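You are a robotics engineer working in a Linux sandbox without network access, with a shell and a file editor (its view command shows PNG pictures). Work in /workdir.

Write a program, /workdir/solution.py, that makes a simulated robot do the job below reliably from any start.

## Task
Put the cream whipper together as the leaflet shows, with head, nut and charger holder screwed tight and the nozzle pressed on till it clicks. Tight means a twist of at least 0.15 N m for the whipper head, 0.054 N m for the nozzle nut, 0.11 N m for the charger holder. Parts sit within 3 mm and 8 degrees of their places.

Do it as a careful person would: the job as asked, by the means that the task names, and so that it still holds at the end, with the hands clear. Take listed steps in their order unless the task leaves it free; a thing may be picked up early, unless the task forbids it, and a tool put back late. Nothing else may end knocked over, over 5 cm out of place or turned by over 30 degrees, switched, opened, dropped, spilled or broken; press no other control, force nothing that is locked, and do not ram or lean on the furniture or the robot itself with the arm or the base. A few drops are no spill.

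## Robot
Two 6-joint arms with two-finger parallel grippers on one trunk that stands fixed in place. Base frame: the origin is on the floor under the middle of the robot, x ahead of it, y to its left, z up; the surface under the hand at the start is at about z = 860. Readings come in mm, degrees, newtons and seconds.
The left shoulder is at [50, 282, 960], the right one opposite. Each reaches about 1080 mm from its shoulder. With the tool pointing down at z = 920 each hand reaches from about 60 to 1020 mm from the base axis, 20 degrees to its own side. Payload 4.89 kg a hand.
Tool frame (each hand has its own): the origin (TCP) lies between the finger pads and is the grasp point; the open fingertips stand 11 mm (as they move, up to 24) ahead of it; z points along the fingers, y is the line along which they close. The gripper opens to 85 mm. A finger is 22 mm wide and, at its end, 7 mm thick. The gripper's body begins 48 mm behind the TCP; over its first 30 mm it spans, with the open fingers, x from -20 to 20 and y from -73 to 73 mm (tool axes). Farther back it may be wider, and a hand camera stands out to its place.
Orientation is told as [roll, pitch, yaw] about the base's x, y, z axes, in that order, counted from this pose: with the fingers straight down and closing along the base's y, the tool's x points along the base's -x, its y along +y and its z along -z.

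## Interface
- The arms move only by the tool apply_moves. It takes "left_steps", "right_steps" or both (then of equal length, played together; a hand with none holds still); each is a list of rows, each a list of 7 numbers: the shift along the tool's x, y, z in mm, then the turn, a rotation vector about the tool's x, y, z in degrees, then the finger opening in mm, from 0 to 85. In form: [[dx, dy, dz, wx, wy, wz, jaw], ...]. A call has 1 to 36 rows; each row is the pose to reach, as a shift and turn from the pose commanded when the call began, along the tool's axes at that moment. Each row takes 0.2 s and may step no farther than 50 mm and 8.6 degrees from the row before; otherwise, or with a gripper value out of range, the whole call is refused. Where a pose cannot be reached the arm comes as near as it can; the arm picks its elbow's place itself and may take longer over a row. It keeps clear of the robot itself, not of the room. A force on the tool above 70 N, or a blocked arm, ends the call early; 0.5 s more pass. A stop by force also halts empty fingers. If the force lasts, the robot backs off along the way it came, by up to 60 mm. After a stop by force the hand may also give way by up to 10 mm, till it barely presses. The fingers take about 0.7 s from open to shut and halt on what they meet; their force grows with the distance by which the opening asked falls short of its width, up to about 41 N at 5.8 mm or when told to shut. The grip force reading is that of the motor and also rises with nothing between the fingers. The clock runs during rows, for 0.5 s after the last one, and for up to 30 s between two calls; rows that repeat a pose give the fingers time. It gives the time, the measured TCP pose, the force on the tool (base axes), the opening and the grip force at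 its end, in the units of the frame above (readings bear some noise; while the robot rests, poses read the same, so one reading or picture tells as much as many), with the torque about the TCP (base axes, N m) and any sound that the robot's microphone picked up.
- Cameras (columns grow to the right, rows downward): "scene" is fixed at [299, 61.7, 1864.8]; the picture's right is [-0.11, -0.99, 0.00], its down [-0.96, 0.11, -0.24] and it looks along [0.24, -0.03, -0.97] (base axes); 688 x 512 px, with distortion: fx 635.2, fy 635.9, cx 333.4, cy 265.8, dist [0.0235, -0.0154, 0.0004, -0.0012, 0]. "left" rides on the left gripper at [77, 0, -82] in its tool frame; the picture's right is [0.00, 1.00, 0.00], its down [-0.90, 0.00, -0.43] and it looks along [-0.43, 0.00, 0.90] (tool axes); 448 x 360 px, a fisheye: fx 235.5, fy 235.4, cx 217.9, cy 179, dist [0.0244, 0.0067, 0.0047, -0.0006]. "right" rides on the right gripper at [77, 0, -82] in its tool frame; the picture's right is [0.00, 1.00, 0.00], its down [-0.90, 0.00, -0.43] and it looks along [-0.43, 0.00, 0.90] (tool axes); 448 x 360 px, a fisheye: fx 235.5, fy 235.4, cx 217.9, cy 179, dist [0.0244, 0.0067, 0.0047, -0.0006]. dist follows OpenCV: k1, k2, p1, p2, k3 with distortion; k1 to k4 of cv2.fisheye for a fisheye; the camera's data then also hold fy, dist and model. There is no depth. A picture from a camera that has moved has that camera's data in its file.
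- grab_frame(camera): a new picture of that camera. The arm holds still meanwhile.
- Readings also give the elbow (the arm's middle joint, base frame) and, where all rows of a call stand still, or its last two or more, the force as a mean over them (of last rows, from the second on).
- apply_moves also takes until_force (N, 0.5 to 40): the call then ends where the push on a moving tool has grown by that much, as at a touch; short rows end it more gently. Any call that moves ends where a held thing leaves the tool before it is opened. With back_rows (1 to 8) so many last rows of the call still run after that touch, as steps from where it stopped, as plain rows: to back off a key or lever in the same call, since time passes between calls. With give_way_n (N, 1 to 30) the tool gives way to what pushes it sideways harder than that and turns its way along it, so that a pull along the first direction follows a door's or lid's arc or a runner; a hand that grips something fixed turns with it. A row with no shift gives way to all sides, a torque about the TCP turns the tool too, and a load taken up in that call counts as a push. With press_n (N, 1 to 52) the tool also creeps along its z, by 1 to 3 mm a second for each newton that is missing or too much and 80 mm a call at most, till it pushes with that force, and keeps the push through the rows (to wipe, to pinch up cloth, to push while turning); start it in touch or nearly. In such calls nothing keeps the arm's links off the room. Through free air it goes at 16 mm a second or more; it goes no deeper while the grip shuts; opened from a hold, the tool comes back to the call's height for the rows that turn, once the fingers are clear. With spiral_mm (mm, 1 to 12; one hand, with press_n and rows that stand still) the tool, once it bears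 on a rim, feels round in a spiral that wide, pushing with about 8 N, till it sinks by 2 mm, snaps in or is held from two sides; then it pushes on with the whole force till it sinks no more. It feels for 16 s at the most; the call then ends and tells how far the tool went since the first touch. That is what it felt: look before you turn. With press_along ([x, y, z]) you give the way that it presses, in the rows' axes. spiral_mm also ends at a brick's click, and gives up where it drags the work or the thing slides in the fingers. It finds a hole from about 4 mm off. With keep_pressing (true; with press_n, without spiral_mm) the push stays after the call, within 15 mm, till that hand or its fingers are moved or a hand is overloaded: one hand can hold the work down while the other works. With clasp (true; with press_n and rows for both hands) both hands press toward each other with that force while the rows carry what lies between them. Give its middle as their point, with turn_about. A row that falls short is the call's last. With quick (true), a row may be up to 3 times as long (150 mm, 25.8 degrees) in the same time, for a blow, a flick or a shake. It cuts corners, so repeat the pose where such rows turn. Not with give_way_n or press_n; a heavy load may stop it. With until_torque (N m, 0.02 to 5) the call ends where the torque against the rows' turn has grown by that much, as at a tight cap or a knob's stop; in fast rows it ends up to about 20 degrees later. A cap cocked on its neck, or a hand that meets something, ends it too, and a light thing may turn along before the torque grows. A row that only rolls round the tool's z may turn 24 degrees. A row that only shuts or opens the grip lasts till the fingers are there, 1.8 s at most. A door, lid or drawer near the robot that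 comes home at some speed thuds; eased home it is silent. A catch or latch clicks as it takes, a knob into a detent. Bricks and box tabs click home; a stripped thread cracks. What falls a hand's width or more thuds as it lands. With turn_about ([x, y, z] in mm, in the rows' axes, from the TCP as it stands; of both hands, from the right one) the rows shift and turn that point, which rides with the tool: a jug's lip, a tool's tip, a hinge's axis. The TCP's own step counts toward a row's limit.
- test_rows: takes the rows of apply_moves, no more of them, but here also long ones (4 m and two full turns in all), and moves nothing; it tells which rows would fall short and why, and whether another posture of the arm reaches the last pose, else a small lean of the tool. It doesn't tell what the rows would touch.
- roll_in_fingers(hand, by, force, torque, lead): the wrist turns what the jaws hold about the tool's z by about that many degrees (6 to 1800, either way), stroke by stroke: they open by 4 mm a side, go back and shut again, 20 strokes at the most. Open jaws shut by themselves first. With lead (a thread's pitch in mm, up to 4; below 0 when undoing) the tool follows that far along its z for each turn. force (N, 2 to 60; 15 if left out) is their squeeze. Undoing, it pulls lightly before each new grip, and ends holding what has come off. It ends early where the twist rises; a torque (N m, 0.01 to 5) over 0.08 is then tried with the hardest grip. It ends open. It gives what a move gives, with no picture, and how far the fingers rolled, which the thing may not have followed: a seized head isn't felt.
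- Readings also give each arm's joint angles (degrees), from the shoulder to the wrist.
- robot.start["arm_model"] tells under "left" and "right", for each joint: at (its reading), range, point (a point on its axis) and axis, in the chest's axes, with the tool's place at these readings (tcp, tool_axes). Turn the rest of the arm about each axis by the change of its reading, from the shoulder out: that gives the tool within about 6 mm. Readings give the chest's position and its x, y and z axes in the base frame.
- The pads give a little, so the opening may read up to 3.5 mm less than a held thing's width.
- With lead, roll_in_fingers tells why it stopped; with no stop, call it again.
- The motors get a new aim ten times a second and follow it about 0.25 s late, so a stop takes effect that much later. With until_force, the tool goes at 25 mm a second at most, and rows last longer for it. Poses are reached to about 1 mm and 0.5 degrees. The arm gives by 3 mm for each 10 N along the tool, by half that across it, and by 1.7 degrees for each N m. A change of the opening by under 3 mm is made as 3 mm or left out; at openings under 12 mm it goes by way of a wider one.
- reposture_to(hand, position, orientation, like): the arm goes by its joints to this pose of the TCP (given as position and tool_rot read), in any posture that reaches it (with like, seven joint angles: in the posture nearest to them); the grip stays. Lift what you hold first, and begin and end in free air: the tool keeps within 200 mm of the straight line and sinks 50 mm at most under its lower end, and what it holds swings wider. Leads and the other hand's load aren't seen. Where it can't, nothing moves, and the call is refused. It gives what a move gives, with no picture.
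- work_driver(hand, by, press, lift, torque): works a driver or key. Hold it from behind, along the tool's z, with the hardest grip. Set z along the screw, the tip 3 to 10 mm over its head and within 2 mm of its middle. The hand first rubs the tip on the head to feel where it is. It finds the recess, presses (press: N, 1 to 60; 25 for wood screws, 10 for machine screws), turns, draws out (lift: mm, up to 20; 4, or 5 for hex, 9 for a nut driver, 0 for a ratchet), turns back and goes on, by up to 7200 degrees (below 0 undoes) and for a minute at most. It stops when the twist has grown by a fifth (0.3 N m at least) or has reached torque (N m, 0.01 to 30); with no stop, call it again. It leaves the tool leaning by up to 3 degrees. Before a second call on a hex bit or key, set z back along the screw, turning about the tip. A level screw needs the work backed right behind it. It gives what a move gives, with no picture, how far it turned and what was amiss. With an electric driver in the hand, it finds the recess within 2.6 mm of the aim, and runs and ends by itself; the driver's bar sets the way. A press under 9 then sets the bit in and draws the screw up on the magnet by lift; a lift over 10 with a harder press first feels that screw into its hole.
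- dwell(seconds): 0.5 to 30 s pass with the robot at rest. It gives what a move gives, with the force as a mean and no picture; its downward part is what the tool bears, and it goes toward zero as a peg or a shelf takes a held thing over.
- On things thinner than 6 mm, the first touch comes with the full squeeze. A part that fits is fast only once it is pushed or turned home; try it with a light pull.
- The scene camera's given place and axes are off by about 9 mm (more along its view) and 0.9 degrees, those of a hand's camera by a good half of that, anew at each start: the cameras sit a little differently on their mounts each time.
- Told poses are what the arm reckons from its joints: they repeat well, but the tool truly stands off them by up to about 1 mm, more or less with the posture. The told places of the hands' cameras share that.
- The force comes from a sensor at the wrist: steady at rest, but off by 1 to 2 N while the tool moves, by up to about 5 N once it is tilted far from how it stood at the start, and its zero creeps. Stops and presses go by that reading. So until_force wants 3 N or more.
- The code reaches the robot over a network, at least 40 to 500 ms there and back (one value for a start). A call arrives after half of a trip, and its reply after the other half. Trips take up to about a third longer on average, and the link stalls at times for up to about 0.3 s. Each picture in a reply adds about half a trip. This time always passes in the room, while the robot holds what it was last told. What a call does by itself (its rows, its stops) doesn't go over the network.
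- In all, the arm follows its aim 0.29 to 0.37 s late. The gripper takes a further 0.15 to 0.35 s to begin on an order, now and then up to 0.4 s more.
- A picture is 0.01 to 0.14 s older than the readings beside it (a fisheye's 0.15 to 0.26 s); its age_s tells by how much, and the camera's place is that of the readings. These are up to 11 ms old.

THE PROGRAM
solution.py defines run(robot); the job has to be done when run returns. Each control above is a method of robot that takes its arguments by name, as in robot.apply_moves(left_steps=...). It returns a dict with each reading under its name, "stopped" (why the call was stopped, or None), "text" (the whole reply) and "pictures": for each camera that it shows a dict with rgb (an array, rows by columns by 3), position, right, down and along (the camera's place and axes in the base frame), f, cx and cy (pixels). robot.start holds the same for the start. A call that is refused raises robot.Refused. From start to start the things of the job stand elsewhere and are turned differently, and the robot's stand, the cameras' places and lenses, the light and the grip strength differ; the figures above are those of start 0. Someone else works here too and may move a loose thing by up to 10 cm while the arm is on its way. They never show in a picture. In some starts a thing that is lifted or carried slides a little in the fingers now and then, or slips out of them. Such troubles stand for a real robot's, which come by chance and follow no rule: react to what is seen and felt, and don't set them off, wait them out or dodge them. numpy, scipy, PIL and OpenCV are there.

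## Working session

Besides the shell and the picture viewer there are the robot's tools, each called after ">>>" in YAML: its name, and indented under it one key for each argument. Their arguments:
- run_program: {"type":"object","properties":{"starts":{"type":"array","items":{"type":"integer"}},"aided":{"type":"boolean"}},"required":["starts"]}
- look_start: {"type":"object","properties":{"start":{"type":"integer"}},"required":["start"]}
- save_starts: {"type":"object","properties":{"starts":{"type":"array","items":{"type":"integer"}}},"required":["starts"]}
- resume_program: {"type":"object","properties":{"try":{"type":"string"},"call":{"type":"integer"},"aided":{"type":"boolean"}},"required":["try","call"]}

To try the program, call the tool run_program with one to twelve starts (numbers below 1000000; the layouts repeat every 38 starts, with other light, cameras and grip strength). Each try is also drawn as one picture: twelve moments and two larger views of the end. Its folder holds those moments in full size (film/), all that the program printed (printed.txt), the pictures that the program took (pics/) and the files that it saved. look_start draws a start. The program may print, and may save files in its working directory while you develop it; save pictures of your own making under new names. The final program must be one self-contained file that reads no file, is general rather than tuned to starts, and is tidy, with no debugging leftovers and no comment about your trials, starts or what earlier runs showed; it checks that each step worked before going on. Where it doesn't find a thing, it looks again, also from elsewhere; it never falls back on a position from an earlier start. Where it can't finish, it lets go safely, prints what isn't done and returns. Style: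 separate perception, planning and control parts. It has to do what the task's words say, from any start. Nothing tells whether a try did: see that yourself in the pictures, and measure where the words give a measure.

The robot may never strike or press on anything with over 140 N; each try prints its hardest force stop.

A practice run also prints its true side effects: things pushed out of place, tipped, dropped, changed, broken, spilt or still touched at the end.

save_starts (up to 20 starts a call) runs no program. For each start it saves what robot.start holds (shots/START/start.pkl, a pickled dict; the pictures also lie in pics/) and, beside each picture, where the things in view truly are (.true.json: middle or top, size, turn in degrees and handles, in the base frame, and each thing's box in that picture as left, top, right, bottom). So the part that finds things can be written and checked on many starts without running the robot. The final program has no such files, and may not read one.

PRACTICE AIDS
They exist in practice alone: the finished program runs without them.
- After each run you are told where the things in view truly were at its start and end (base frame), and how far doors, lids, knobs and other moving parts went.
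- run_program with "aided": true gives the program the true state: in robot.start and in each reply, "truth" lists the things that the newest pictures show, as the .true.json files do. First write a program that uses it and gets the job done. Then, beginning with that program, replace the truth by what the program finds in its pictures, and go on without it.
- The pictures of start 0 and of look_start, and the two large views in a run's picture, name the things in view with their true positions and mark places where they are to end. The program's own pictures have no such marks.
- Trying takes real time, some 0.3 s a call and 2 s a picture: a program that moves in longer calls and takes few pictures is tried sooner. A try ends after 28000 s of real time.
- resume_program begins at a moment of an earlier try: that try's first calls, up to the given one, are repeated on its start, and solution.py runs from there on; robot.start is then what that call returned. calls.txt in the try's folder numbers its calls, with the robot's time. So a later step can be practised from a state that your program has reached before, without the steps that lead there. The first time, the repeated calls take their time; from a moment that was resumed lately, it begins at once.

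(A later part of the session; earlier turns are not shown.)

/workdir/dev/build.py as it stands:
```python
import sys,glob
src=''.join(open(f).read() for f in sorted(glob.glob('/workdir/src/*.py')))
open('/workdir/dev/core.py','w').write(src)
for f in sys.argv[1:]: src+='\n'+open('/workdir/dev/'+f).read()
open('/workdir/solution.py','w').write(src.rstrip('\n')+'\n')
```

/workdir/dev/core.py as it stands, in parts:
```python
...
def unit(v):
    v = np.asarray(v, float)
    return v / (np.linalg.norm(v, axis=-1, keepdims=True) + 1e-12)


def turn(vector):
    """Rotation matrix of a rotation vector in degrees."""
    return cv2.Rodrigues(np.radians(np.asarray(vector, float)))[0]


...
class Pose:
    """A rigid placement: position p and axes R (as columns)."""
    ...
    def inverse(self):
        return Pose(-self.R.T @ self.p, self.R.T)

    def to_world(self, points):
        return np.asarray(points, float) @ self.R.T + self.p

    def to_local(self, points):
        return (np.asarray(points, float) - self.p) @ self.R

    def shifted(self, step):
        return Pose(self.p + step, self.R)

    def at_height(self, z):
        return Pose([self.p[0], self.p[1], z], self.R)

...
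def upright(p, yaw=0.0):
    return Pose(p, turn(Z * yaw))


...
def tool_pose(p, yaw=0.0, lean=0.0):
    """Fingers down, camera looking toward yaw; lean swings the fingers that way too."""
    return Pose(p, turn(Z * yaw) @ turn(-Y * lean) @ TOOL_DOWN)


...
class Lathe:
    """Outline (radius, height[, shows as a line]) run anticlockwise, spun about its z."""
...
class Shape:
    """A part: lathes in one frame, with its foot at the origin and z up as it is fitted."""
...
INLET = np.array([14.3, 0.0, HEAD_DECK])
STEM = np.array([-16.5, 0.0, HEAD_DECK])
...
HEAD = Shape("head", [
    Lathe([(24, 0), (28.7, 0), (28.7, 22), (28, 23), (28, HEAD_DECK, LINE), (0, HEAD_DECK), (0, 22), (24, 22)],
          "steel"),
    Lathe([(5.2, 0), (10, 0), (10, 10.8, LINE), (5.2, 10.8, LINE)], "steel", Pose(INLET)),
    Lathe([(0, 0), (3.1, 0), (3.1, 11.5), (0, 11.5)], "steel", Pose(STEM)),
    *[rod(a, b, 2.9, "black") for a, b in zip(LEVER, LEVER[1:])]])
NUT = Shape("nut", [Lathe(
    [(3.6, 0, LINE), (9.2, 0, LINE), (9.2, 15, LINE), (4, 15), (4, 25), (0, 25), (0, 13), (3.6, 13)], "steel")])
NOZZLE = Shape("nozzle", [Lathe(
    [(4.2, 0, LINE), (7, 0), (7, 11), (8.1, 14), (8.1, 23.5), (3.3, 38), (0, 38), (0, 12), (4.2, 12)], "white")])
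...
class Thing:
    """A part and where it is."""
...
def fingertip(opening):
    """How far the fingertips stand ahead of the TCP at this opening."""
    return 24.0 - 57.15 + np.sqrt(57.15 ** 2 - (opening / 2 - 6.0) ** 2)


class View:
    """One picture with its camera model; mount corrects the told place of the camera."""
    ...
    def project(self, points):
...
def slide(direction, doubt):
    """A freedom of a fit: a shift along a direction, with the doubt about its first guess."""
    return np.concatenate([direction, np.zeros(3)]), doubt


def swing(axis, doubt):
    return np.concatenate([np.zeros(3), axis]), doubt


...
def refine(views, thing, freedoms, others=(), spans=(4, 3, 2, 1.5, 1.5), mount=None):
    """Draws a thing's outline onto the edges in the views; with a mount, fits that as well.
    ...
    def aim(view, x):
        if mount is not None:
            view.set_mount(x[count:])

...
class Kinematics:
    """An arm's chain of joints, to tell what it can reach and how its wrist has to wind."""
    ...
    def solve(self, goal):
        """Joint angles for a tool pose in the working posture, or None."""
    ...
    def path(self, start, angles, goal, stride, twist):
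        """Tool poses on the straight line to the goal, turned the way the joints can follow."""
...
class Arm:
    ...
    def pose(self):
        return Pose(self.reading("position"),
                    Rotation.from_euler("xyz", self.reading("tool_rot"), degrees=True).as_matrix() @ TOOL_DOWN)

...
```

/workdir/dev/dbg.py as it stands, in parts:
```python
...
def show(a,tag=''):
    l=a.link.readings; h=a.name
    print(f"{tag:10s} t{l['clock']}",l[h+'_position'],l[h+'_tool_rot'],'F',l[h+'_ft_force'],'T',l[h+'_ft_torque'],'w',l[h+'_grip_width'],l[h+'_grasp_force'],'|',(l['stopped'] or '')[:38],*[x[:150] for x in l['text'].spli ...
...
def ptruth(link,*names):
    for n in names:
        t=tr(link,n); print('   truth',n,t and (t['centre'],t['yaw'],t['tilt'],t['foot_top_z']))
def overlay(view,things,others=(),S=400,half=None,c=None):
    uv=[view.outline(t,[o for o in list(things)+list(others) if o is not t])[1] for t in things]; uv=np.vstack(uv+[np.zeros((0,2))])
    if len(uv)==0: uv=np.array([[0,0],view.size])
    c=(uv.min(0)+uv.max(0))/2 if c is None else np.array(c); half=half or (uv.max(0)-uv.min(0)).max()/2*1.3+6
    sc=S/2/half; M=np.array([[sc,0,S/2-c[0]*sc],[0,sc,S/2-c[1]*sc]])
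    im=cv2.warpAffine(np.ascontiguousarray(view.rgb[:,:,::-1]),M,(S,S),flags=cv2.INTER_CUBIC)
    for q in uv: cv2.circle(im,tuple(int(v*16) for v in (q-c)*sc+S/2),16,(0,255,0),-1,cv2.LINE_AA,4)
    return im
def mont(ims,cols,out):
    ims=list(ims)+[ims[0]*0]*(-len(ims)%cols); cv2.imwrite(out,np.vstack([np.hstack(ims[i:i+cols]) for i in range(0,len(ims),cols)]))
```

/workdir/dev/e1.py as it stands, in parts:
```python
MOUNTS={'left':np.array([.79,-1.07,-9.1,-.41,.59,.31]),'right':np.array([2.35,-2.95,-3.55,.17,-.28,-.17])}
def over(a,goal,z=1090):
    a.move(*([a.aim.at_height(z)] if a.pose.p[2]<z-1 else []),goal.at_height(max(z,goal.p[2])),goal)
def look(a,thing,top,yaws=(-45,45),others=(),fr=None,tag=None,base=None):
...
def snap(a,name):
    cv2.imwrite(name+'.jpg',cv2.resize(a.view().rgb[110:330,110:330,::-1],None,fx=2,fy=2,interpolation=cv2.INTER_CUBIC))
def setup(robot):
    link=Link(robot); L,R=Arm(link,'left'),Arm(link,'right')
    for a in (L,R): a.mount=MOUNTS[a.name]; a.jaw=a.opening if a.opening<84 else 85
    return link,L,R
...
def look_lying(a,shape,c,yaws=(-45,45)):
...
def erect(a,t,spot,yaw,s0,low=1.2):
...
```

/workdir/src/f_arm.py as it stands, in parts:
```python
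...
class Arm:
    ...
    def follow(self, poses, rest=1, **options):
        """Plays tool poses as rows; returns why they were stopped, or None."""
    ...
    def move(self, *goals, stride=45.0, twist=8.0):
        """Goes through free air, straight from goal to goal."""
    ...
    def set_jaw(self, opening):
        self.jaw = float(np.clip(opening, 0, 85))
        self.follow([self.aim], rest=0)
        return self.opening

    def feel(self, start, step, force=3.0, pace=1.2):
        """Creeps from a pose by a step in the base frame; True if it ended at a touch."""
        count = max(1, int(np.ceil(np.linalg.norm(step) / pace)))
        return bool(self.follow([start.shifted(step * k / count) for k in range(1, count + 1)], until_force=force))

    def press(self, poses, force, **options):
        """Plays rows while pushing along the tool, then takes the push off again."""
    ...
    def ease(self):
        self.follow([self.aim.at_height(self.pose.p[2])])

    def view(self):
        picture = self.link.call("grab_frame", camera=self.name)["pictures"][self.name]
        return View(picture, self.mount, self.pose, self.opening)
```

View /workdir/dev/a.jpg

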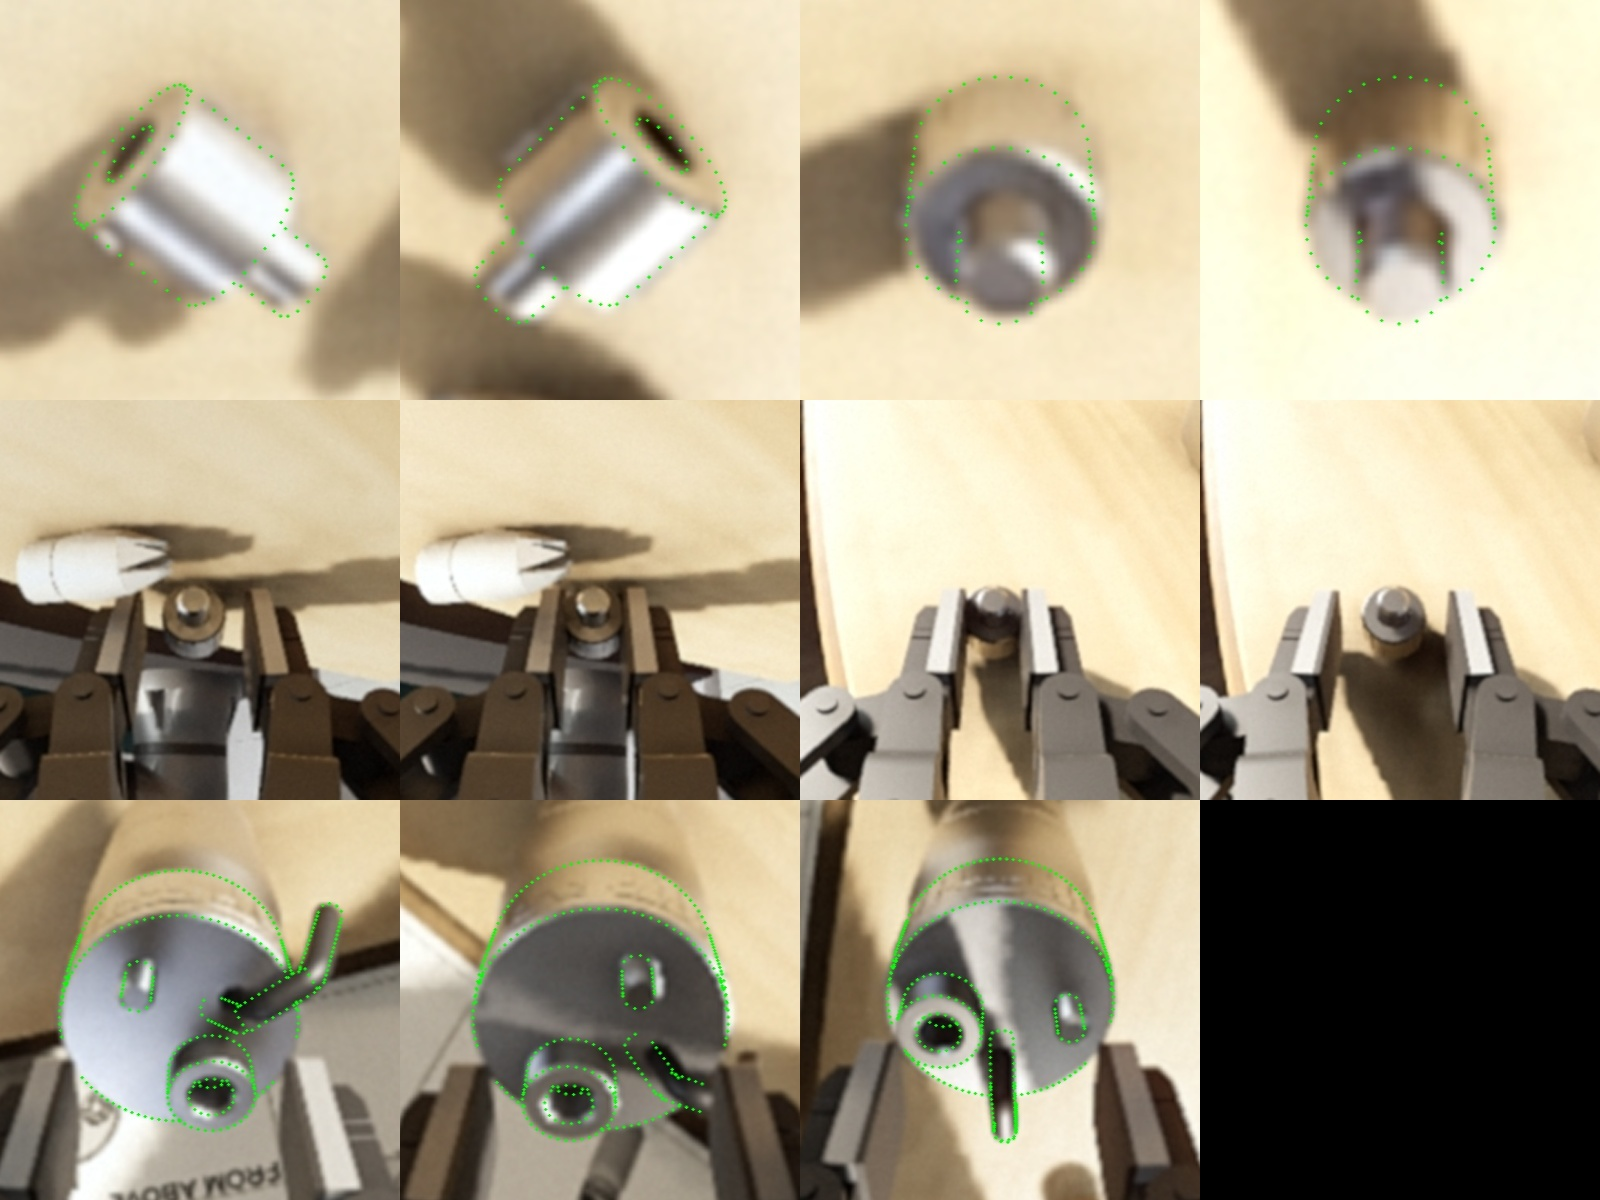

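```bash
cd /workdir && ls runs/017_start0/pics | tail -24; cat runs/017_start0/pics/$(ls runs/017_start0/pics | grep json | grep -v true | tail -1); cat dev/fitdims.py | head -40
```

```text
241_right.json
241_right.png
244_right.json
244_right.png
247_right.json
247_right.png
249_right.json
249_right.png
252_right.json
252_right.png
256_right.json
256_right.png
260_right.json
260_right.png
262_right.json
262_right.png
264_right.json
264_right.png
267_right.json
267_right.png
269_right.json
269_right.png
{"position": [652.9, -117.5, 1157.7], "right": [-0.9988, -0.047, -0.001], "down": [-0.0429, 0.9015, 0.4307], "along": [-0.0194, 0.4302, -0.9025], "f": 235.5, "cx": 217.9, "cy": 179.0, "fy": 235.4, "dist": [0.0244, 0.0067, 0.0047, -0.0006], "model": "fisheye", "age_s": 0.234}import sys,glob; sys.path.insert(0,'dev')
from edge import *
from scipy.ndimage import map_coordinates
def sample(img,uv):
    return cv2.remap(img,uv[...,0].astype(np.float32),uv[...,1].astype(np.float32),cv2.INTER_CUBIC,borderMode=cv2.BORDER_REPLICATE)
def find(cam,uv,n,rng):
    if not hasattr(cam,'img'): cam.img=cv2.GaussianBlur(cam.rgb.astype(np.float32),(0,0),.6)
    ts=np.arange(-rng-.5,rng+.51,.25); t=np.column_stack([-n[:,1],n[:,0]])
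    prof=sum(sample(cam.img,uv[:,None]+n[:,None]*ts[None,:,None]+t[:,None]*o) for o in(-1,0,1))/3
    g=np.linalg.norm(prof[:,4:]-prof[:,:-4],axis=2); tt=ts[2:-2]
    pk=(g[:,1:-1]>=g[:,:-2])&(g[:,1:-1]>g[:,2:]); sc=np.where(pk,np.minimum(g[:,1:-1],40)*np.exp(-.5*(tt[1:-1]/rng*1.2)**2),0); k=sc.argmax(1)+1; r=np.arange(len(uv))
    a,b,c=g[r,k-1],g[r,k],g[r,k+1]; off=tt[k]+.25*.5*(a-c)/np.minimum(a-2*b+c,-1e-6)
    w=np.where(sc.max(1)>0,np.clip((b-4)/20,0,1),0)
    return np.where(w>0,off,0),w
def fit(items,x0,free,rngs=(6,4,3,2,1.5,1.5),prior=None):
    """items: list of (cam, fn(x)->(mount,shape,p,R)); x: dict"""
    x=dict(x0)
    for rng in rngs:
        H=np.zeros((len(free),)*2); g=np.zeros(len(free)); tot=0;cnt=0
        for cam,fn in items:
            m,sh,p,R=fn(x); cam.set(m); eye=R.T@(cam.pos-p); P,T,I=sh.edges(eye)
            uv=cam.proj(P@R.T+p); t=unit(cam.proj((P+T*.1)@R.T+p)-uv); n=np.column_stack([-t[:,1],t[:,0]])
            off,w=find(cam,uv,n,rng); w=w/(1+(off/(rng*.35))**2); w*= (uv[:,1]<235)|(abs(uv[:,0]-218)<70)
            J=np.zeros((len(uv),len(free)))
            for k,name in enumerate(free):
                y=dict(x); y[name]+=.02; m2,s2,p2,R2=fn(y)
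                if np.allclose(m2,m) and np.allclose(p2,p) and np.allclose(R,R2) and s2.lathes==sh.lathes and s2.rings==sh.rings: continue
                cam.set(m2); P2=P
                if s2.lathes!=sh.lathes or s2.rings!=sh.rings:
                    Q,_,I2=s2.edges(eye); P2=P.copy()
                    for i in np.unique(I):
                        if (I2==i).any():
                            A=P[I==i];B=Q[I2==i]; P2[I==i]=B[np.linalg.norm(A[:,None]-B[None],axis=2).argmin(1)]
                    bad=np.linalg.norm(P2-P,axis=1)>.1; P2[bad]=P[bad]
                J[:,k]=((cam.proj(P2@R2.T+p2)-uv)*n).sum(1)/.02; cam.set(m)
            H+=J.T@(J*w[:,None]); g+=J.T@(w*off); tot+=(w*off**2).sum(); cnt+=w.sum()
        lam=np.array([(prior or {}).get(k,.3) for k in free]); d=np.linalg.solve(H+np.diag(lam),g-lam*np.array([x[k]-x0[k] for k in free]))
        for k,v in zip(free,d): x[k]+=v
    print('rms',np.sqrt(tot/cnt).round(2),int(cnt),{k:round(float(x[k]),2) for k in free})
    return x
```

```bash
cd /workdir && cat > dev/off.py <<'E'
import sys,json,glob,pickle; sys.path.insert(0,'/workdir/dev')
exec(open('/workdir/dev/core.py').read()); exec(open('/workdir/dev/dbg.py').read()); exec(open('/workdir/dev/e1.py').read())
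CAM=Pose([77,0,-82],np.column_stack([[0,1,0],unit([-.903,0,-.43]),unit([-.43,0,.903])]))
def load(path,mount=None,opening=85):
    d=json.load(open(path.replace('.png','')+'.json')); d['rgb']=cv2.imread(path.replace('.png','')+'.png')[:,:,::-1].copy()
    name='left' if 'left' in path else 'right' if 'right' in path else None
    v=View(d,MOUNTS[name] if mount is None and name else np.zeros(6) if mount is None else mount)
    if name: v.tool,v.opening=v.told@CAM.inverse(),opening
    return v
E
cat > dev/t1.py <<'E'
from off import *
vs=[load(f'runs/017_start0/pics/{i}_right',opening=40) for i in (264,267,269)]
hp=upright([648.54,-42.35,997.19],4.9)
body=Shape('b',HEAD.lathes[:1]); t,s,_=refine(vs,Thing(body,hp),[slide(X,5),slide(Y,5),slide(Z,2)]); print(t.pose.p,s); hp=upright(t.pose.p,4.9)
fr=[slide(X,2),slide(Y,2),slide(Z,2)]
for r in (2.7,3.1,3.5,3.9):
    sh=Shape('s',[Lathe([(0,0),(r,0),(r,11.5,1),(0,11.5)],'steel')]); t,s,_=refine(vs,Thing(sh,hp@Pose(STEM)),fr,spans=(2,1.5,1.5,1)); print('stem',r,hp.to_local(t.pose.p),s)
st=t
for r,b in ((9.6,5.2),(10,5.2),(10,4.6),(10.4,5.2)):
    sh=Shape('s',[Lathe([(b,0),(r,0),(r,10.8,1),(b,10.8,1)],'steel')]); t,s,_=refine(vs,Thing(sh,hp@Pose(INLET)),fr,spans=(2,1.5,1.5,1)); print('boss',r,b,hp.to_local(t.pose.p),s)
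mont([overlay(v,[],S=530,half=45,c=v.project(hp.p+Z*32)) for v in vs],3,'dev/a.jpg')
E
python3 dev/t1.py
```

```text
[648.44 -42.44 997.4 ] [0.56 0.5  0.57]
stem 2.7 [-16.79   0.33  30.56] [0.49 0.52 0.44]
stem 3.1 [-16.88  -0.22  30.62] [0.6  0.6  0.33]
stem 3.5 [-16.34  -0.21  30.28] [0.39 0.51 0.5 ]
stem 3.9 [-16.56   0.29  29.26] [0.65 0.27 0.54]
boss 9.6 5.2 [13.93 -0.32 30.44] [0.53 0.55 0.57]
boss 10 5.2 [14.27  0.11 29.79] [0.49 0.43 0.59]
boss 10 4.6 [14.38  0.28 29.34] [0.51 0.5  0.6 ]
boss 10.4 5.2 [14.26  0.43 29.34] [0.52 0.49 0.49]
```

View /workdir/dev/a.jpg

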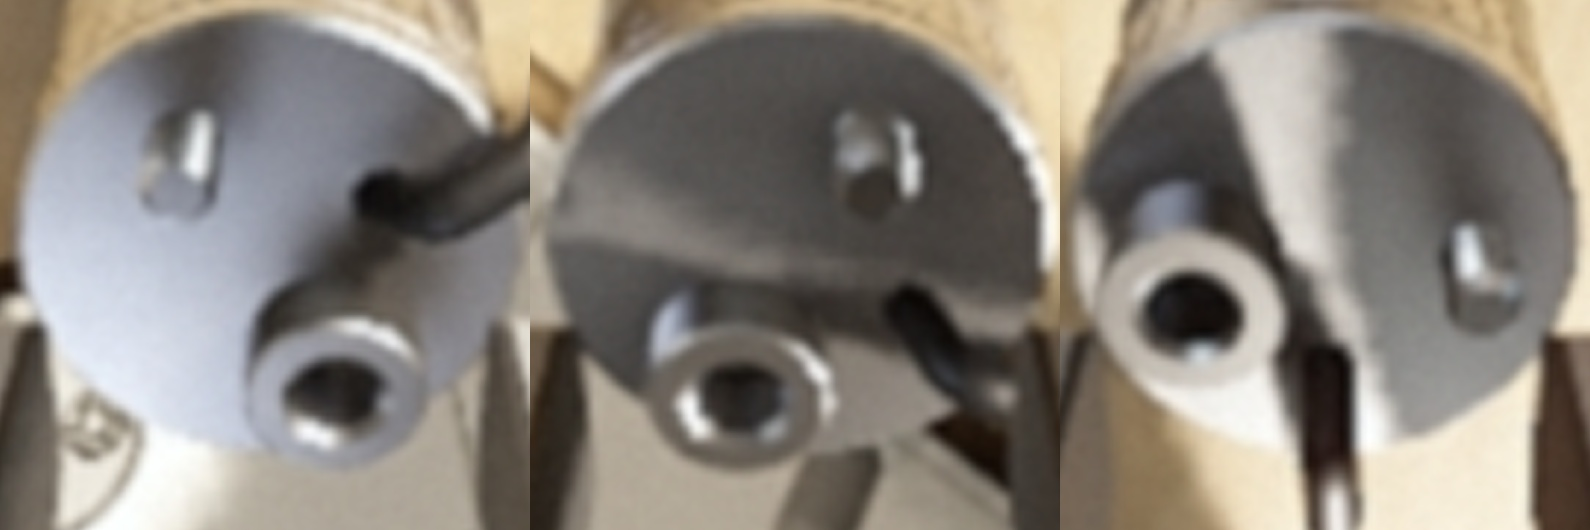

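```bash
cd /workdir && cat >> dev/e1.py <<'E'
def spin(a,deg,rate=15):
    n=int(np.ceil(abs(deg)/rate)); return [a.aim@Pose(R=turn(Z*deg*k/n)) for k in range(1,n+1)]
def wound(a,p,j6=160):
    g=tool_pose(p,0); return tool_pose(p,j6-a.kinematics.solve(g)[5])
def grab(a,t,up,yaw,fr=None):
    w=2*t.shape.radius; a.set_jaw(w+14); g=tool_pose(t.pose.p+Z*(up+fingertip(w)),yaw)
    over(a,g.shifted(Z*(t.shape.height-up+8))); a.move(g); a.set_jaw(0); show(a,'grab')
    rel=Pose([0,0,0],np.eye(3)); rel=a.pose.inverse()@t.pose; rel.p[1]=0
    a.move(g.at_height(1150)); return rel
E
cat > dev/x.py <<'E'
def run(robot):
    link,L,R=setup(robot); a=R
    hp=upright([648.5,-42.4,997.2],4.9); st=hp.to_world(STEM)
    rel=grab(a,Thing(NUT,upright([500.91,-60,872])),11.5,0); print(rel.p)
    g=wound(a,st); g=g.shifted(st+Z*14-(g@rel).p)
    over(a,g.shifted(Z*6),1150); a.move(g); show(a,'above'); snap(a,'n0'); ptruth(link,'nut','head')
    print(a.feel(g,-Z*8)); show(a,'touch'); print('foot',(a.pose@rel).p-st)
    for stroke in range(6):
        for i in range(4):
            s=a.press(spin(a,80,10),5,until_torque=.08); show(a,f'turn{i} {(a.pose@rel).p[2]-st[2]:.1f}')
            if s: break
        if s: break
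        a.ease(); show(a,'eased'); a.set_jaw(27); p=a.pose.p; g=wound(a,[*st[:2],p[2]])
        a.move(a.aim.shifted(Z*6),g.shifted(Z*6),g); snap(a,f'n{stroke+1}'); ptruth(link,'nut','bottle'); a.set_jaw(0); show(a,'regrip')
    a.view(); ptruth(link,'head','bottle','nut')
E
python3 dev/build.py dbg.py e1.py x.py
```

```text
(no output)
```

>>> resume_program:
  try: "runs/017_start0"
  call: 221
  aided: true

```text
start 0: the program crashed; ended at 433 s after 17 calls; force stops 0; side effects: none; picture: runs/018_start0/film.png
truly, at the start (base frame, mm): whipper bottle middle [648.0, -42.0, 939.0], turned -42.0 degrees; measuring tube middle [496.0, -57.0, 898.0], turned -6.0 degrees; head gasket middle [586.0, 216.0, 892.0], turned -101.0 degrees; gas charger middle [545.0, -138.0, 904.0], turned -82.0 degrees; whipper head middle [635.0, 119.0, 894.0], turned 113.0 degrees; nozzle nut middle [454.0, -238.0, 881.0], turned 27.0 degrees; piping nozzle middle [469.0, -198.0, 880.0], turned 129.0 degrees; charger holder middle [636.0, -244.0, 886.0], turned -3.0 degrees; walnut middle [716.0, -358.0, 879.0], turned 132.0 degrees; walnut middle [712.0, -397.0, 880.0], turned 86.0 degrees; dairy board middle [594.0, -9.0, 875.0], turned -101.0 degrees; walnut middle [707.0, -436.0, 880.0], turned 101.0 degrees; walnut middle [767.0, -363.0, 880.0], turned 111.0 degrees
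truly, at the end (base frame, mm): whipper bottle middle [648.0, -43.0, 939.0], turned -58.0 degrees; gas charger middle [545.0, -138.0, 904.0], turned -82.0 degrees; whipper head middle [648.0, -34.0, 1019.0], turned 4.0 degrees; nozzle nut middle [631.0, -44.0, 1046.0], turned 63.0 degrees; piping nozzle middle [467.0, -199.0, 880.0], turned -138.0 degrees; charger holder middle [641.0, -244.0, 886.0], turned 1.0 degrees; dairy board middle [594.0, -9.0, 875.0], turned -101.0 degrees; leaflet middle [834.0, -70.0, 993.0], turned -101.0 degrees; juice glass middle [835.0, 205.0, 903.0], turned 79.0 degrees; walnut middle [716.0, -358.0, 879.0], turned 132.0 degrees; raclette cheese slice middle [635.0, 581.0, 868.0]; walnut middle [767.0, -363.0, 880.0], turned 111.0 degrees; walnut middle [712.0, -397.0, 880.0], turned 86.0 degrees; cheese plate middle [673.0, 573.0, 864.0], turned 79.0 degrees; walnut middle [747.0, -404.0, 879.0], turned 122.0 degrees; nut tray middle [757.0, -401.0, 875.0], turned 79.0 degrees
grab       t399.6 [500.9, -60.1, 907.2] [0.1, -0.1, 0.0] F [-0.8, 0.8, 0.6] T [-0.15, -0.1, -0.01] w 18.9 40.6 | 
[ 0.05  0.   35.2 ]
above      t407.9 [632.2, -44.1, 1076.1] [0.3, 0.2, 137.7] F [-0.9, 0.6, 0.3] T [-0.07, -0.1, -0.02] w 18.9 41.0 | 
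   truth nut ([632.0, -45.0, 1054.0], -6.0, 1, [1041.0, 1067.0])
   truth head ([648.0, -34.0, 1019.0], 5.0, 0, [997.0, 1041.0])
True
touch      t410.4 [631.5, -44.0, 1069.9] [-0.2, -0.1, 138.2] F [-1.0, 0.3, 0.5] T [-0.05, -0.08, -0.02] w 18.9 40.8 | stopped in row 8 (right hand): the for
foot [-0.49 -0.09  7.5 ]
turn0 6.7  t413.0 [631.4, -43.9, 1069.1] [-0.2, -0.1, 58.4] F [-2.9, 0.1, 6.2] T [-0.06, -0.15, 0.0] w 18.9 40.4 | 
turn1 6.7  t415.6 [631.8, -43.7, 1069.1] [-0.1, 0.0, -21.9] F [-3.9, -0.8, 6.8] T [-0.18, -0.04, 0.0] w 18.9 40.8 | 
turn2 6.4  t418.1 [631.7, -44.1, 1068.8] [-0.1, 0.2, -101.9] F [-3.0, 0.5, 4.0] T [-0.09, -0.08, 0.0] w 18.9 40.6 | 
turn3 6.3  t420.1 [631.9, -44.0, 1068.7] [-0.2, 0.0, -153.3] F [-2.3, 0.8, 4.0] T [-0.2, -0.12, -0.01] w 18.9 40.4 | 
eased      t421.2 [631.6, -43.9, 1068.6] [-0.2, -0.1, -153.3] F [-1.7, 0.6, 2.4] T [-0.16, -0.12, -0.03] w 18.9 41.0 | 
Traceback (most recent call last):
  File "solution.py", line 660, in run
    a.move(a.aim.shifted(Z*6),g.shifted(Z*6),g); snap(a,f'n{stroke+1}'); ptruth(link,'nut','bottle'); a.set_jaw(0); show(a,'regrip')
    ~~~~~~^^^^^^^^^^^^^^^^^^^^^^^^^^^^^^^^^^^^^
  File "solution.py", line 528, in move
    raise Setback(f"the {self.name} arm was held up: {stopped}")
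<run_path>.Setback: the right arm was held up: None
```

```bash
cd /workdir && tail -4 runs/018_start0/calls.txt && cat > dev/t1.py <<'E'
from off import *
s=pickle.load(open('shots/0/start.pkl','rb'))
chest=Pose(s["chest position"], np.transpose(s["chest axes"]))
for n in ('left','right'):
    m=s['arm_model'][n]; print(n,np.array(m['at']),np.array(m['range']).tolist(),np.array(m['axis']).round(2).tolist(),np.array(m['point']).round(0).tolist())
    k=Kinematics(m,chest)
    for y in (0,60,138,-100,-153): print(y,k.solve(tool_pose([632,-44,1070],y)))
E
python3 dev/t1.py
```

```text
235 421.2 s apply_moves
236 422.4 s apply_moves
237 430.4 s apply_moves
238 433.4 s apply_moves
left [ 4.14 -3.85  0.   79.21 75.36 90.03  4.16] [[-170.0, 170.0], [-95.0, 112.0], [0.0, 0.0], [2.0, 164.0], [-66.0, 273.0], [-170.0, 170.0], [-175.0, 175.0]] [[0.0, 0.0, -1.0], [0.07, 1.0, 0.0], [0.0, 0.0, 0.0], [0.07, 1.0, 0.0], [-0.07, -1.0, 0.0], [1.0, -0.07, 0.0], [-0.0, -0.0, 1.0]] [[60.0, 420.0, 0.0], [50.0, 282.0, 0.0], [50.0, 282.0, 0.0], [31.0, 415.0, 424.0], [409.0, 388.0, 523.0], [400.0, 261.0, 523.0], [500.0, 254.0, 423.0]]
0 [28.56 33.14 57.42 90.56 90.   28.56]
60 [28.56 33.14 57.42 90.56 90.   88.56]
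138 [ 28.56  33.14  57.43  90.56  90.   166.56]
-100 [ 28.56  33.14  57.43  90.56  90.   -71.44]
-153 [  28.56   33.13   57.43   90.56   90.   -124.44]
right [ 6.32 -2.37  0.   80.63 78.24 90.    6.31] [[-170.0, 170.0], [-95.0, 112.0], [0.0, 0.0], [2.0, 164.0], [-66.0, 273.0], [-170.0, 170.0], [-175.0, 175.0]] [[0.0, 0.0, 1.0], [-0.11, 0.99, 0.0], [0.0, 0.0, 0.0], [-0.11, 0.99, 0.0], [0.11, -0.99, 0.0], [-0.99, -0.11, 0.0], [-0.0, -0.0, -1.0]] [[60.0, -420.0, 0.0], [45.0, -283.0, 0.0], [45.0, -283.0, 0.0], [42.0, -415.0, 425.0], [423.0, -373.0, 504.0], [409.0, -246.0, 504.0], [509.0, -236.0, 404.0]]
0 [22.03 25.16 69.62 94.78 90.   22.03]
60 [ 22.03  25.16  69.61  94.78  90.   -37.98]
138 [  22.03   25.17   69.6    94.77   90.   -115.98]
-100 [ 22.04  25.17  69.6   94.77  90.   122.03]
-153 None
```

```bash
cd /workdir && python3 - <<'E'
p='/workdir/dev/e1.py'; s=open(p).read()
s=s.replace("return tool_pose(p,j6-a.kinematics.solve(g)[5])","return tool_pose(p,j6-a.kinematics.solve(g)[5]*(1 if a.name=='left' else -1))")
open(p,'w').write(s)
E
cat > dev/x.py <<'E'
def run(robot):
    link,L,R=setup(robot); a=R
    hp=upright([648.5,-42.4,997.2],4.9); st=hp.to_world(STEM); rel=Pose(Z*35.2)
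    for stroke in range(9):
        a.set_jaw(27); p=a.pose.p; g=wound(a,[*st[:2],p[2]])
        a.move(a.aim.shifted(Z*6),g.shifted(Z*6),g); snap(a,f'n{stroke+1}'); ptruth(link,'nut','bottle'); a.set_jaw(0); show(a,'regrip')
        for i in range(2):
            s=a.press(spin(a,160,12),5,until_torque=.08); show(a,f'turn{i} {(a.pose@rel).p[2]-st[2]:.1f}')
            if s: break
        if s: print(s); break
        a.ease()
    a.view(); ptruth(link,'head','bottle','nut')
E
python3 dev/build.py dbg.py e1.py x.py
```

```text
(no output)
```

>>> resume_program:
  try: "runs/018_start0"
  call: 235
  aided: true

```text
start 0: the program crashed; ended at 422 s after 1 calls; force stops 0; side effects: none; picture: runs/019_start0/film.png
truly, at the start (base frame, mm): whipper bottle middle [648.0, -42.0, 939.0], turned -42.0 degrees; measuring tube middle [496.0, -57.0, 898.0], turned -6.0 degrees; head gasket middle [586.0, 216.0, 892.0], turned -101.0 degrees; gas charger middle [545.0, -138.0, 904.0], turned -82.0 degrees; whipper head middle [635.0, 119.0, 894.0], turned 113.0 degrees; nozzle nut middle [454.0, -238.0, 881.0], turned 27.0 degrees; piping nozzle middle [469.0, -198.0, 880.0], turned 129.0 degrees; charger holder middle [636.0, -244.0, 886.0], turned -3.0 degrees; walnut middle [716.0, -358.0, 879.0], turned 132.0 degrees; walnut middle [712.0, -397.0, 880.0], turned 86.0 degrees; dairy board middle [594.0, -9.0, 875.0], turned -101.0 degrees; walnut middle [707.0, -436.0, 880.0], turned 101.0 degrees; walnut middle [767.0, -363.0, 880.0], turned 111.0 degrees
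truly, at the end (base frame, mm): whipper bottle middle [648.0, -43.0, 939.0], turned -58.0 degrees; gas charger middle [545.0, -138.0, 904.0], turned -82.0 degrees; whipper head middle [648.0, -34.0, 1019.0], turned 4.0 degrees; nozzle nut middle [631.0, -44.0, 1046.0], turned 63.0 degrees; piping nozzle middle [467.0, -199.0, 880.0], turned -138.0 degrees; charger holder middle [641.0, -244.0, 886.0], turned 1.0 degrees; dairy board middle [594.0, -9.0, 875.0], turned -101.0 degrees; leaflet middle [834.0, -70.0, 993.0], turned -101.0 degrees; juice glass middle [835.0, 205.0, 903.0], turned 79.0 degrees; walnut middle [716.0, -358.0, 879.0], turned 132.0 degrees; raclette cheese slice middle [635.0, 581.0, 868.0]; walnut middle [767.0, -363.0, 880.0], turned 111.0 degrees; walnut middle [712.0, -397.0, 880.0], turned 86.0 degrees; cheese plate middle [673.0, 573.0, 864.0], turned 79.0 degrees; walnut middle [747.0, -404.0, 879.0], turned 122.0 degrees; nut tray middle [757.0, -401.0, 875.0], turned 79.0 degrees
Traceback (most recent call last):
  File "solution.py", line 652, in run
    a.move(a.aim.shifted(Z*6),g.shifted(Z*6),g); snap(a,f'n{stroke+1}'); ptruth(link,'nut','bottle'); a.set_jaw(0); show(a,'regrip')
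    ~~~~~~^^^^^^^^^^^^^^^^^^^^^^^^^^^^^^^^^^^^^
  File "solution.py", line 521, in move
    raise Setback(f"the {self.name} arm can't reach there")
<run_path>.Setback: the right arm can't reach there
```

```bash
cd /workdir && sed -i 's/a.move(a.aim.shifted(Z\*6),g.shifted(Z\*6),g)/a.follow([a.aim.shifted(Z*6)]); a.aim=a.pose; a.move(g.shifted(Z*6),g)/' dev/x.py && python3 dev/build.py dbg.py e1.py x.py
```

```text
(no output)
```

>>> resume_program:
  try: "runs/018_start0"
  call: 235
  aided: true

```text
start 0: the program ran to its end; ended at 560 s after 54 calls; force stops 0; side effects: cw nut is still touched; picture: runs/020_start0/film.png
truly, at the start (base frame, mm): whipper bottle middle [648.0, -42.0, 939.0], turned -42.0 degrees; measuring tube middle [496.0, -57.0, 898.0], turned -6.0 degrees; head gasket middle [586.0, 216.0, 892.0], turned -101.0 degrees; gas charger middle [545.0, -138.0, 904.0], turned -82.0 degrees; whipper head middle [635.0, 119.0, 894.0], turned 113.0 degrees; nozzle nut middle [454.0, -238.0, 881.0], turned 27.0 degrees; piping nozzle middle [469.0, -198.0, 880.0], turned 129.0 degrees; charger holder middle [636.0, -244.0, 886.0], turned -3.0 degrees; walnut middle [716.0, -358.0, 879.0], turned 132.0 degrees; walnut middle [712.0, -397.0, 880.0], turned 86.0 degrees; dairy board middle [594.0, -9.0, 875.0], turned -101.0 degrees; walnut middle [707.0, -436.0, 880.0], turned 101.0 degrees; walnut middle [767.0, -363.0, 880.0], turned 111.0 degrees
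truly, at the end (base frame, mm): whipper bottle middle [649.0, -48.0, 939.0], turned -74.0 degrees; gas charger middle [545.0, -138.0, 904.0], turned -82.0 degrees; whipper head middle [651.0, -40.0, 1019.0], turned -12.0 degrees; nozzle nut middle [632.0, -45.0, 1040.0], turned -17.0 degrees; piping nozzle middle [468.0, -199.0, 880.0], turned -138.0 degrees; charger holder middle [641.0, -244.0, 886.0], turned 1.0 degrees; dairy board middle [594.0, -9.0, 875.0], turned -101.0 degrees; leaflet middle [834.0, -70.0, 993.0], turned -101.0 degrees; juice glass middle [835.0, 205.0, 903.0], turned 79.0 degrees; walnut middle [716.0, -358.0, 879.0], turned 132.0 degrees; walnut middle [767.0, -363.0, 880.0], turned 111.0 degrees; raclette cheese slice middle [635.0, 581.0, 868.0]; walnut middle [712.0, -397.0, 880.0], turned 86.0 degrees; cheese plate middle [673.0, 573.0, 864.0], turned 79.0 degrees; walnut middle [747.0, -404.0, 879.0], turned 122.0 degrees; nut tray middle [757.0, -401.0, 875.0], turned 79.0 degrees
462.8 [631.8, -43.9, 1066.6] [0.0, 0.1, 22.1] F [-3.0, 0.7, 4.4] T [-0.08, -0.06, -0.01] w 17.9 40.0 | 
turn1 3.4  t466.6 [631.6, -43.7, 1065.8] [-0.2, 0.1, -138.1] F [-0.8, 1.6, 3.2] T [-0.03, -0.08, 0.0] w 17.7 41.1 | 
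   truth nut ([632.0, -44.0, 1044.0], 152.0, 0, [1032.0, 1057.0])
   truth bottle ([649.0, -42.0, 939.0], -59.0, 0, [872.0, 1007.0])
regrip     t482.4 [632.5, -43.3, 1064.9] [0.2, 0.0, -177.7] F [-0.6, 0.3, 0.5] T [-0.05, -0.09, -0.02] w 18.4 40.5 | 
turn0 1.9  t486.2 [631.9, -43.3, 1064.3] [-0.1, 0.1, 22.0] F [-3.4, 0.0, 4.3] T [0.02, -0.01, 0.01] w 17.7 40.7 | 
turn1 1.4  t489.9 [632.3, -42.9, 1063.8] [-0.1, 0.1, -137.8] F [-1.0, 1.2, 5.4] T [-0.05, -0.07, 0.0] w 17.7 41.2 | 
   truth nut ([632.0, -43.0, 1043.0], -162.0, 0, [1030.0, 1055.0])
   truth bottle ([649.0, -42.0, 939.0], -59.0, 0, [872.0, 1007.0])
regrip     t505.3 [632.1, -43.4, 1063.2] [0.1, 0.0, -178.1] F [-0.9, 0.7, 0.7] T [-0.01, -0.1, 0.0] w 17.9 40.7 | 
turn0 0.2  t509.1 [631.8, -43.2, 1062.6] [0.0, 0.1, 21.8] F [-3.5, 1.0, 4.5] T [-0.13, -0.11, 0.0] w 17.7 40.5 | 
turn1 -0.3 t512.9 [632.2, -42.7, 1062.1] [-0.1, 0.2, -137.9] F [-1.4, 0.5, 4.3] T [-0.02, -0.1, 0.01] w 17.7 40.5 | 
   truth nut ([632.0, -43.0, 1042.0], -117.0, 0, [1029.0, 1054.0])
   truth bottle ([649.0, -42.0, 939.0], -59.0, 0, [872.0, 1007.0])
regrip     t528.3 [632.2, -43.4, 1062.1] [0.0, 0.2, -178.3] F [-1.4, 0.9, 0.0] T [-0.05, -0.18, -0.01] w 18.4 40.8 | 
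turn0 -0.8 t532.0 [631.9, -43.6, 1061.6] [-0.1, 0.3, 21.6] F [-2.6, 1.3, 4.0] T [-0.1, -0.02, 0.0] w 17.7 40.9 | 
turn1 -1.7 t535.8 [632.4, -43.3, 1060.7] [0.1, 0.0, -138.3] F [-0.7, 2.2, 3.8] T [-0.09, -0.08, 0.0] w 17.7 40.8 | 
   truth nut ([632.0, -43.0, 1041.0], -72.0, 0, [1028.0, 1053.0])
   truth bottle ([649.0, -42.0, 939.0], -60.0, 0, [872.0, 1007.0])
regrip     t551.8 [632.0, -43.7, 1059.5] [-0.1, -0.1, -177.9] F [-0.6, 1.2, 0.5] T [-0.08, -0.06, 0.02] w 18.4 41.1 | 
turn0 -3.6 t555.7 [632.0, -43.8, 1058.8] [0.1, -0.2, 22.0] F [-0.7, 2.1, 4.7] T [0.04, -0.09, 0.02] w 17.7 40.8 | 
turn1 -4.2 t559.3 [632.1, -44.7, 1058.2] [0.2, 0.0, -128.2] F [-0.9, 1.4, 0.3] T [-0.16, -0.11, -0.11] w 17.7 40.8 | stopped in row 14 (right hand): the to
stopped in row 14 (right hand): the torque grew by the amount asked; the commanded pose is now the measured one
   truth head ([651.0, -40.0, 1019.0], -12.0, 0, [997.0, 1041.0])
   truth bottle ([649.0, -48.0, 939.0], -74.0, 0, [872.0, 1007.0])
   truth nut ([632.0, -45.0, 1040.0], -17.0, 0, [1027.0, 1052.0])
```

```bash
cd /workdir && tail -1 runs/020_start0/calls.txt && cat > dev/x.py <<'E'
def run(robot):
    link,L,R=setup(robot); a=R
    a.set_jaw(30); a.follow([a.aim.shifted(Z*40)]); a.aim=a.pose
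    a.move(a.aim.at_height(1150),tool_pose([468,-199,1150],0))
    t=look_lying(R,NOZZLE,[468,-199])
    t=erect(R,t,[500,-60],-120,1.5)
    R.set_jaw(40)
    t=look(R,t,910)
    rel=grab(a,t,14,0); print(rel.p); snap(a,'z0')
    h=look(R,Thing(HEAD,upright([649.3,-48,997],-12)),1085,fr=[slide(X,5),slide(Y,5),slide(Z,1),swing(Z,8)],yaws=(-60,0,60),others=[])
    ptruth(link,'head','bottle','nut','nozzle')
    st=h.pose.to_world(STEM); print(st)
    g=tool_pose(st,0); g=g.shifted(st+Z*28-(g@rel).p)
    over(a,g.shifted(Z*6),1150); a.move(g); show(a,'above'); snap(a,'z1'); ptruth(link,'nozzle')
    print(a.feel(g,-Z*14,force=4)); show(a,'touch'); print('foot',(a.pose@rel).p-st); snap(a,'z2'); ptruth(link,'nozzle','bottle')
    for f in (8,12,16,20,25,30):
        s=a.press([a.aim]*4,f); show(a,f'press{f} {(a.pose@rel).p[2]-st[2]:.1f}'); a.view(); ptruth(link,'nozzle')
        if 'click' in link.readings['text']: print(link.readings['text']); break
    a.ease(); show(a,'eased'); snap(a,'z3')
E
python3 dev/build.py dbg.py e1.py x.py
```

```text
289 559.5 s grab_frame
```

>>> resume_program:
  try: "runs/020_start0"
  call: 289
  aided: true

```text
start 0: the program ran to its end; ended at 647 s after 56 calls; force stops 0; side effects: cw nozzle is still touched; picture: runs/021_start0/film.png
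truly, at the start (base frame, mm): whipper bottle middle [648.0, -42.0, 939.0], turned -42.0 degrees; measuring tube middle [496.0, -57.0, 898.0], turned -6.0 degrees; head gasket middle [586.0, 216.0, 892.0], turned -101.0 degrees; gas charger middle [545.0, -138.0, 904.0], turned -82.0 degrees; whipper head middle [635.0, 119.0, 894.0], turned 113.0 degrees; nozzle nut middle [454.0, -238.0, 881.0], turned 27.0 degrees; piping nozzle middle [469.0, -198.0, 880.0], turned 129.0 degrees; charger holder middle [636.0, -244.0, 886.0], turned -3.0 degrees; walnut middle [716.0, -358.0, 879.0], turned 132.0 degrees; walnut middle [712.0, -397.0, 880.0], turned 86.0 degrees; dairy board middle [594.0, -9.0, 875.0], turned -101.0 degrees; walnut middle [707.0, -436.0, 880.0], turned 101.0 degrees; walnut middle [767.0, -363.0, 880.0], turned 111.0 degrees
truly, at the end (base frame, mm): whipper bottle middle [649.0, -48.0, 939.0], turned -74.0 degrees; gas charger middle [545.0, -138.0, 904.0], turned -82.0 degrees; whipper head middle [651.0, -40.0, 1019.0], turned -12.0 degrees; nozzle nut middle [633.0, -44.0, 1040.0], turned -17.0 degrees; piping nozzle middle [633.0, -44.0, 1062.0], turned -101.0 degrees; charger holder middle [641.0, -244.0, 886.0], turned 1.0 degrees; dairy board middle [594.0, -9.0, 875.0], turned -101.0 degrees; leaflet middle [834.0, -70.0, 993.0], turned -101.0 degrees; juice glass middle [835.0, 205.0, 903.0], turned 79.0 degrees; walnut middle [716.0, -358.0, 879.0], turned 132.0 degrees; raclette cheese slice middle [635.0, 581.0, 868.0]; walnut middle [767.0, -363.0, 880.0], turned 111.0 degrees; walnut middle [712.0, -397.0, 880.0], turned 86.0 degrees; cheese plate middle [673.0, 573.0, 864.0], turned 79.0 degrees; walnut middle [802.0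, -369.0, 879.0], turned 104.0 degrees; walnut middle [747.0, -404.0, 879.0], turned 122.0 degrees
truly, parts that move: linen drawer slides from 0 (shut) to 361 (open) mm: 0 at the start, 0 to 0 on the way, 0 at the end
[0.1, 60.2, -119.7] F [0.9, 1.9, 0.2] T [-0.05, 0.0, -0.09] w 16.1 40.6 | stopped in row 6 (right hand): the for
[500.38 -59.94 870.75]
   truth nozzle ([501.0, -60.0, 891.0], -100.0, 0, [872.0, 910.0])
look nozzle [500.54 -60.39 871.55] 0.0 [0.4  0.53]
grab       t615.7 [500.6, -60.4, 909.6] [-0.1, 0.2, 0.1] F [-0.5, 1.1, 0.1] T [-0.17, -0.07, 0.0] w 16.1 40.8 | 
[-0.07  0.   38.05]
look head [648.74 -48.2  996.43] -12.7 [0.47 0.54 0.55]
   truth head ([651.0, -40.0, 1019.0], -12.0, 0, [997.0, 1041.0])
   truth bottle ([649.0, -48.0, 939.0], -74.0, 0, [872.0, 1007.0])
   truth nut ([633.0, -44.0, 1040.0], -17.0, 0, [1027.0, 1052.0])
   truth nozzle ([649.0, -48.0, 1102.0], -8.0, 0, [1083.0, 1121.0])
[ 632.64  -44.56 1026.43]
above      t631.4 [632.2, -44.4, 1092.9] [-0.1, 0.0, -0.2] F [-1.1, 0.6, 0.2] T [-0.1, -0.15, 0.0] w 16.1 40.6 | 
   truth nozzle ([633.0, -45.0, 1075.0], -101.0, 0, [1056.0, 1094.0])
True
touch      t633.7 [632.4, -44.3, 1087.6] [-0.1, 0.0, -0.2] F [-0.8, 0.6, 0.6] T [-0.09, -0.1, 0.0] w 16.1 41.0 | stopped in row 7 (right hand): the for
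foot [-0.17  0.2  23.13]
   truth nozzle ([633.0, -44.0, 1069.0], -101.0, 1, [1050.0, 1088.0])
   truth bottle ([649.0, -48.0, 939.0], -74.0, 0, [872.0, 1007.0])
press8 22.5 t635.7 [632.3, -44.4, 1087.0] [-0.1, -0.2, -0.2] F [-1.8, 0.3, 8.0] T [-0.15, -0.14, 0.01] w 16.1 40.7 | 
   truth nozzle ([633.0, -44.0, 1069.0], -101.0, 1, [1049.0, 1088.0])
press12 22.2 t637.6 [632.3, -44.3, 1086.7] [0.0, -0.2, -0.2] F [-1.9, -0.1, 11.3] T [-0.12, -0.11, 0.01] w 16.1 41.0 | 
   truth nozzle ([633.0, -44.0, 1068.0], -101.0, 1, [1049.0, 1087.0])
press16 21.1 t639.6 [632.2, -44.2, 1085.6] [0.0, -0.3, -0.2] F [-2.1, 0.1, 15.3] T [-0.14, -0.12, 0.01] w 16.1 41.1 | 
   truth nozzle ([633.0, -44.0, 1067.0], -101.0, 1, [1048.0, 1086.0])
press20 20.7 t641.5 [632.3, -44.2, 1085.2] [0.0, -0.2, -0.1] F [-4.6, 0.0, 20.0] T [-0.17, -0.1, 0.01] w 16.1 40.5 | 
   truth nozzle ([633.0, -44.0, 1067.0], -101.0, 1, [1047.0, 1086.0])
press25 16.3 t643.5 [632.2, -44.2, 1080.8] [0.0, -0.4, -0.2] F [-2.5, -0.3, 18.6] T [-0.13, -0.17, 0.0] w 16.1 40.6 |  heard: snap
   truth nozzle ([633.0, -44.0, 1062.0], -101.0, 0, [1043.0, 1081.0])
press30 16.1 t645.4 [632.0, -44.4, 1080.6] [0.2, -0.8, -0.1] F [-3.6, 0.7, 29.1] T [-0.08, -0.21, 0.02] w 16.1 40.6 | 
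   truth nozzle ([633.0, -44.0, 1062.0], -101.0, 0, [1043.0, 1081.0])
eased      t646.8 [632.3, -44.3, 1080.8] [0.0, -0.3, -0.1] F [-1.1, 0.7, 4.0] T [-0.07, -0.31, 0.01] w 16.1 40.4 |
```

```bash
cd /workdir/runs/021_start0 && tail -1 calls.txt && head -7 printed.txt | cut -c1-200 && python3 - <<'E'
import cv2,numpy as np
r=lambda n:cv2.imread(n+'.jpg')
f=lambda im,h=400:cv2.resize(im,(int(im.shape[1]*h/im.shape[0]),h))
a=np.hstack([r('nozzle_lying'),r('nozzle')]); b=np.hstack([f(r(n)) for n in ('pk1','z0','z1','z3')])
cv2.imwrite('/workdir/dev/a.jpg',np.vstack([a,b]))
E
```

```text
345 646.9 s grab_frame
lying nozzle [ 466.41 -198.98  880.59] az -45.3 [0.43 0.46] [(-43, np.float64(0.38)), (120, np.float64(0.37)), (141, np.float64(0.32)), (-57, np.float64(0.31)), (99, np.float64(0.2))] [468.0, -199.0, 
picked     t579.5 [469.2, -202.7, 899.6] [0.1, -30.0, 134.5] F [-0.5, 0.0, 0.0] T [0.05, -0.04, -0.03] w 16.1 40.5 | 
axis [-0.  0.  1.]
above      t590.5 [490.4, -76.8, 898.6] [0.2, 60.2, -119.7] F [0.9, 1.0, -0.4] T [0.05, 0.0, -0.02] w 16.1 40.7 | 
   truth nozzle ([501.0, -60.0, 895.0], -100.0, 0, [876.0, 914.0])
True
down       t592.4 [491.4, -76.8, 894.3] [0.1, 60.2, -119.7] F [0.9, 1.9, 0.2] T [-0.05, 0.0, -0.09] w 16.1 40.6 | stopped in row 6 (right hand): the for
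```

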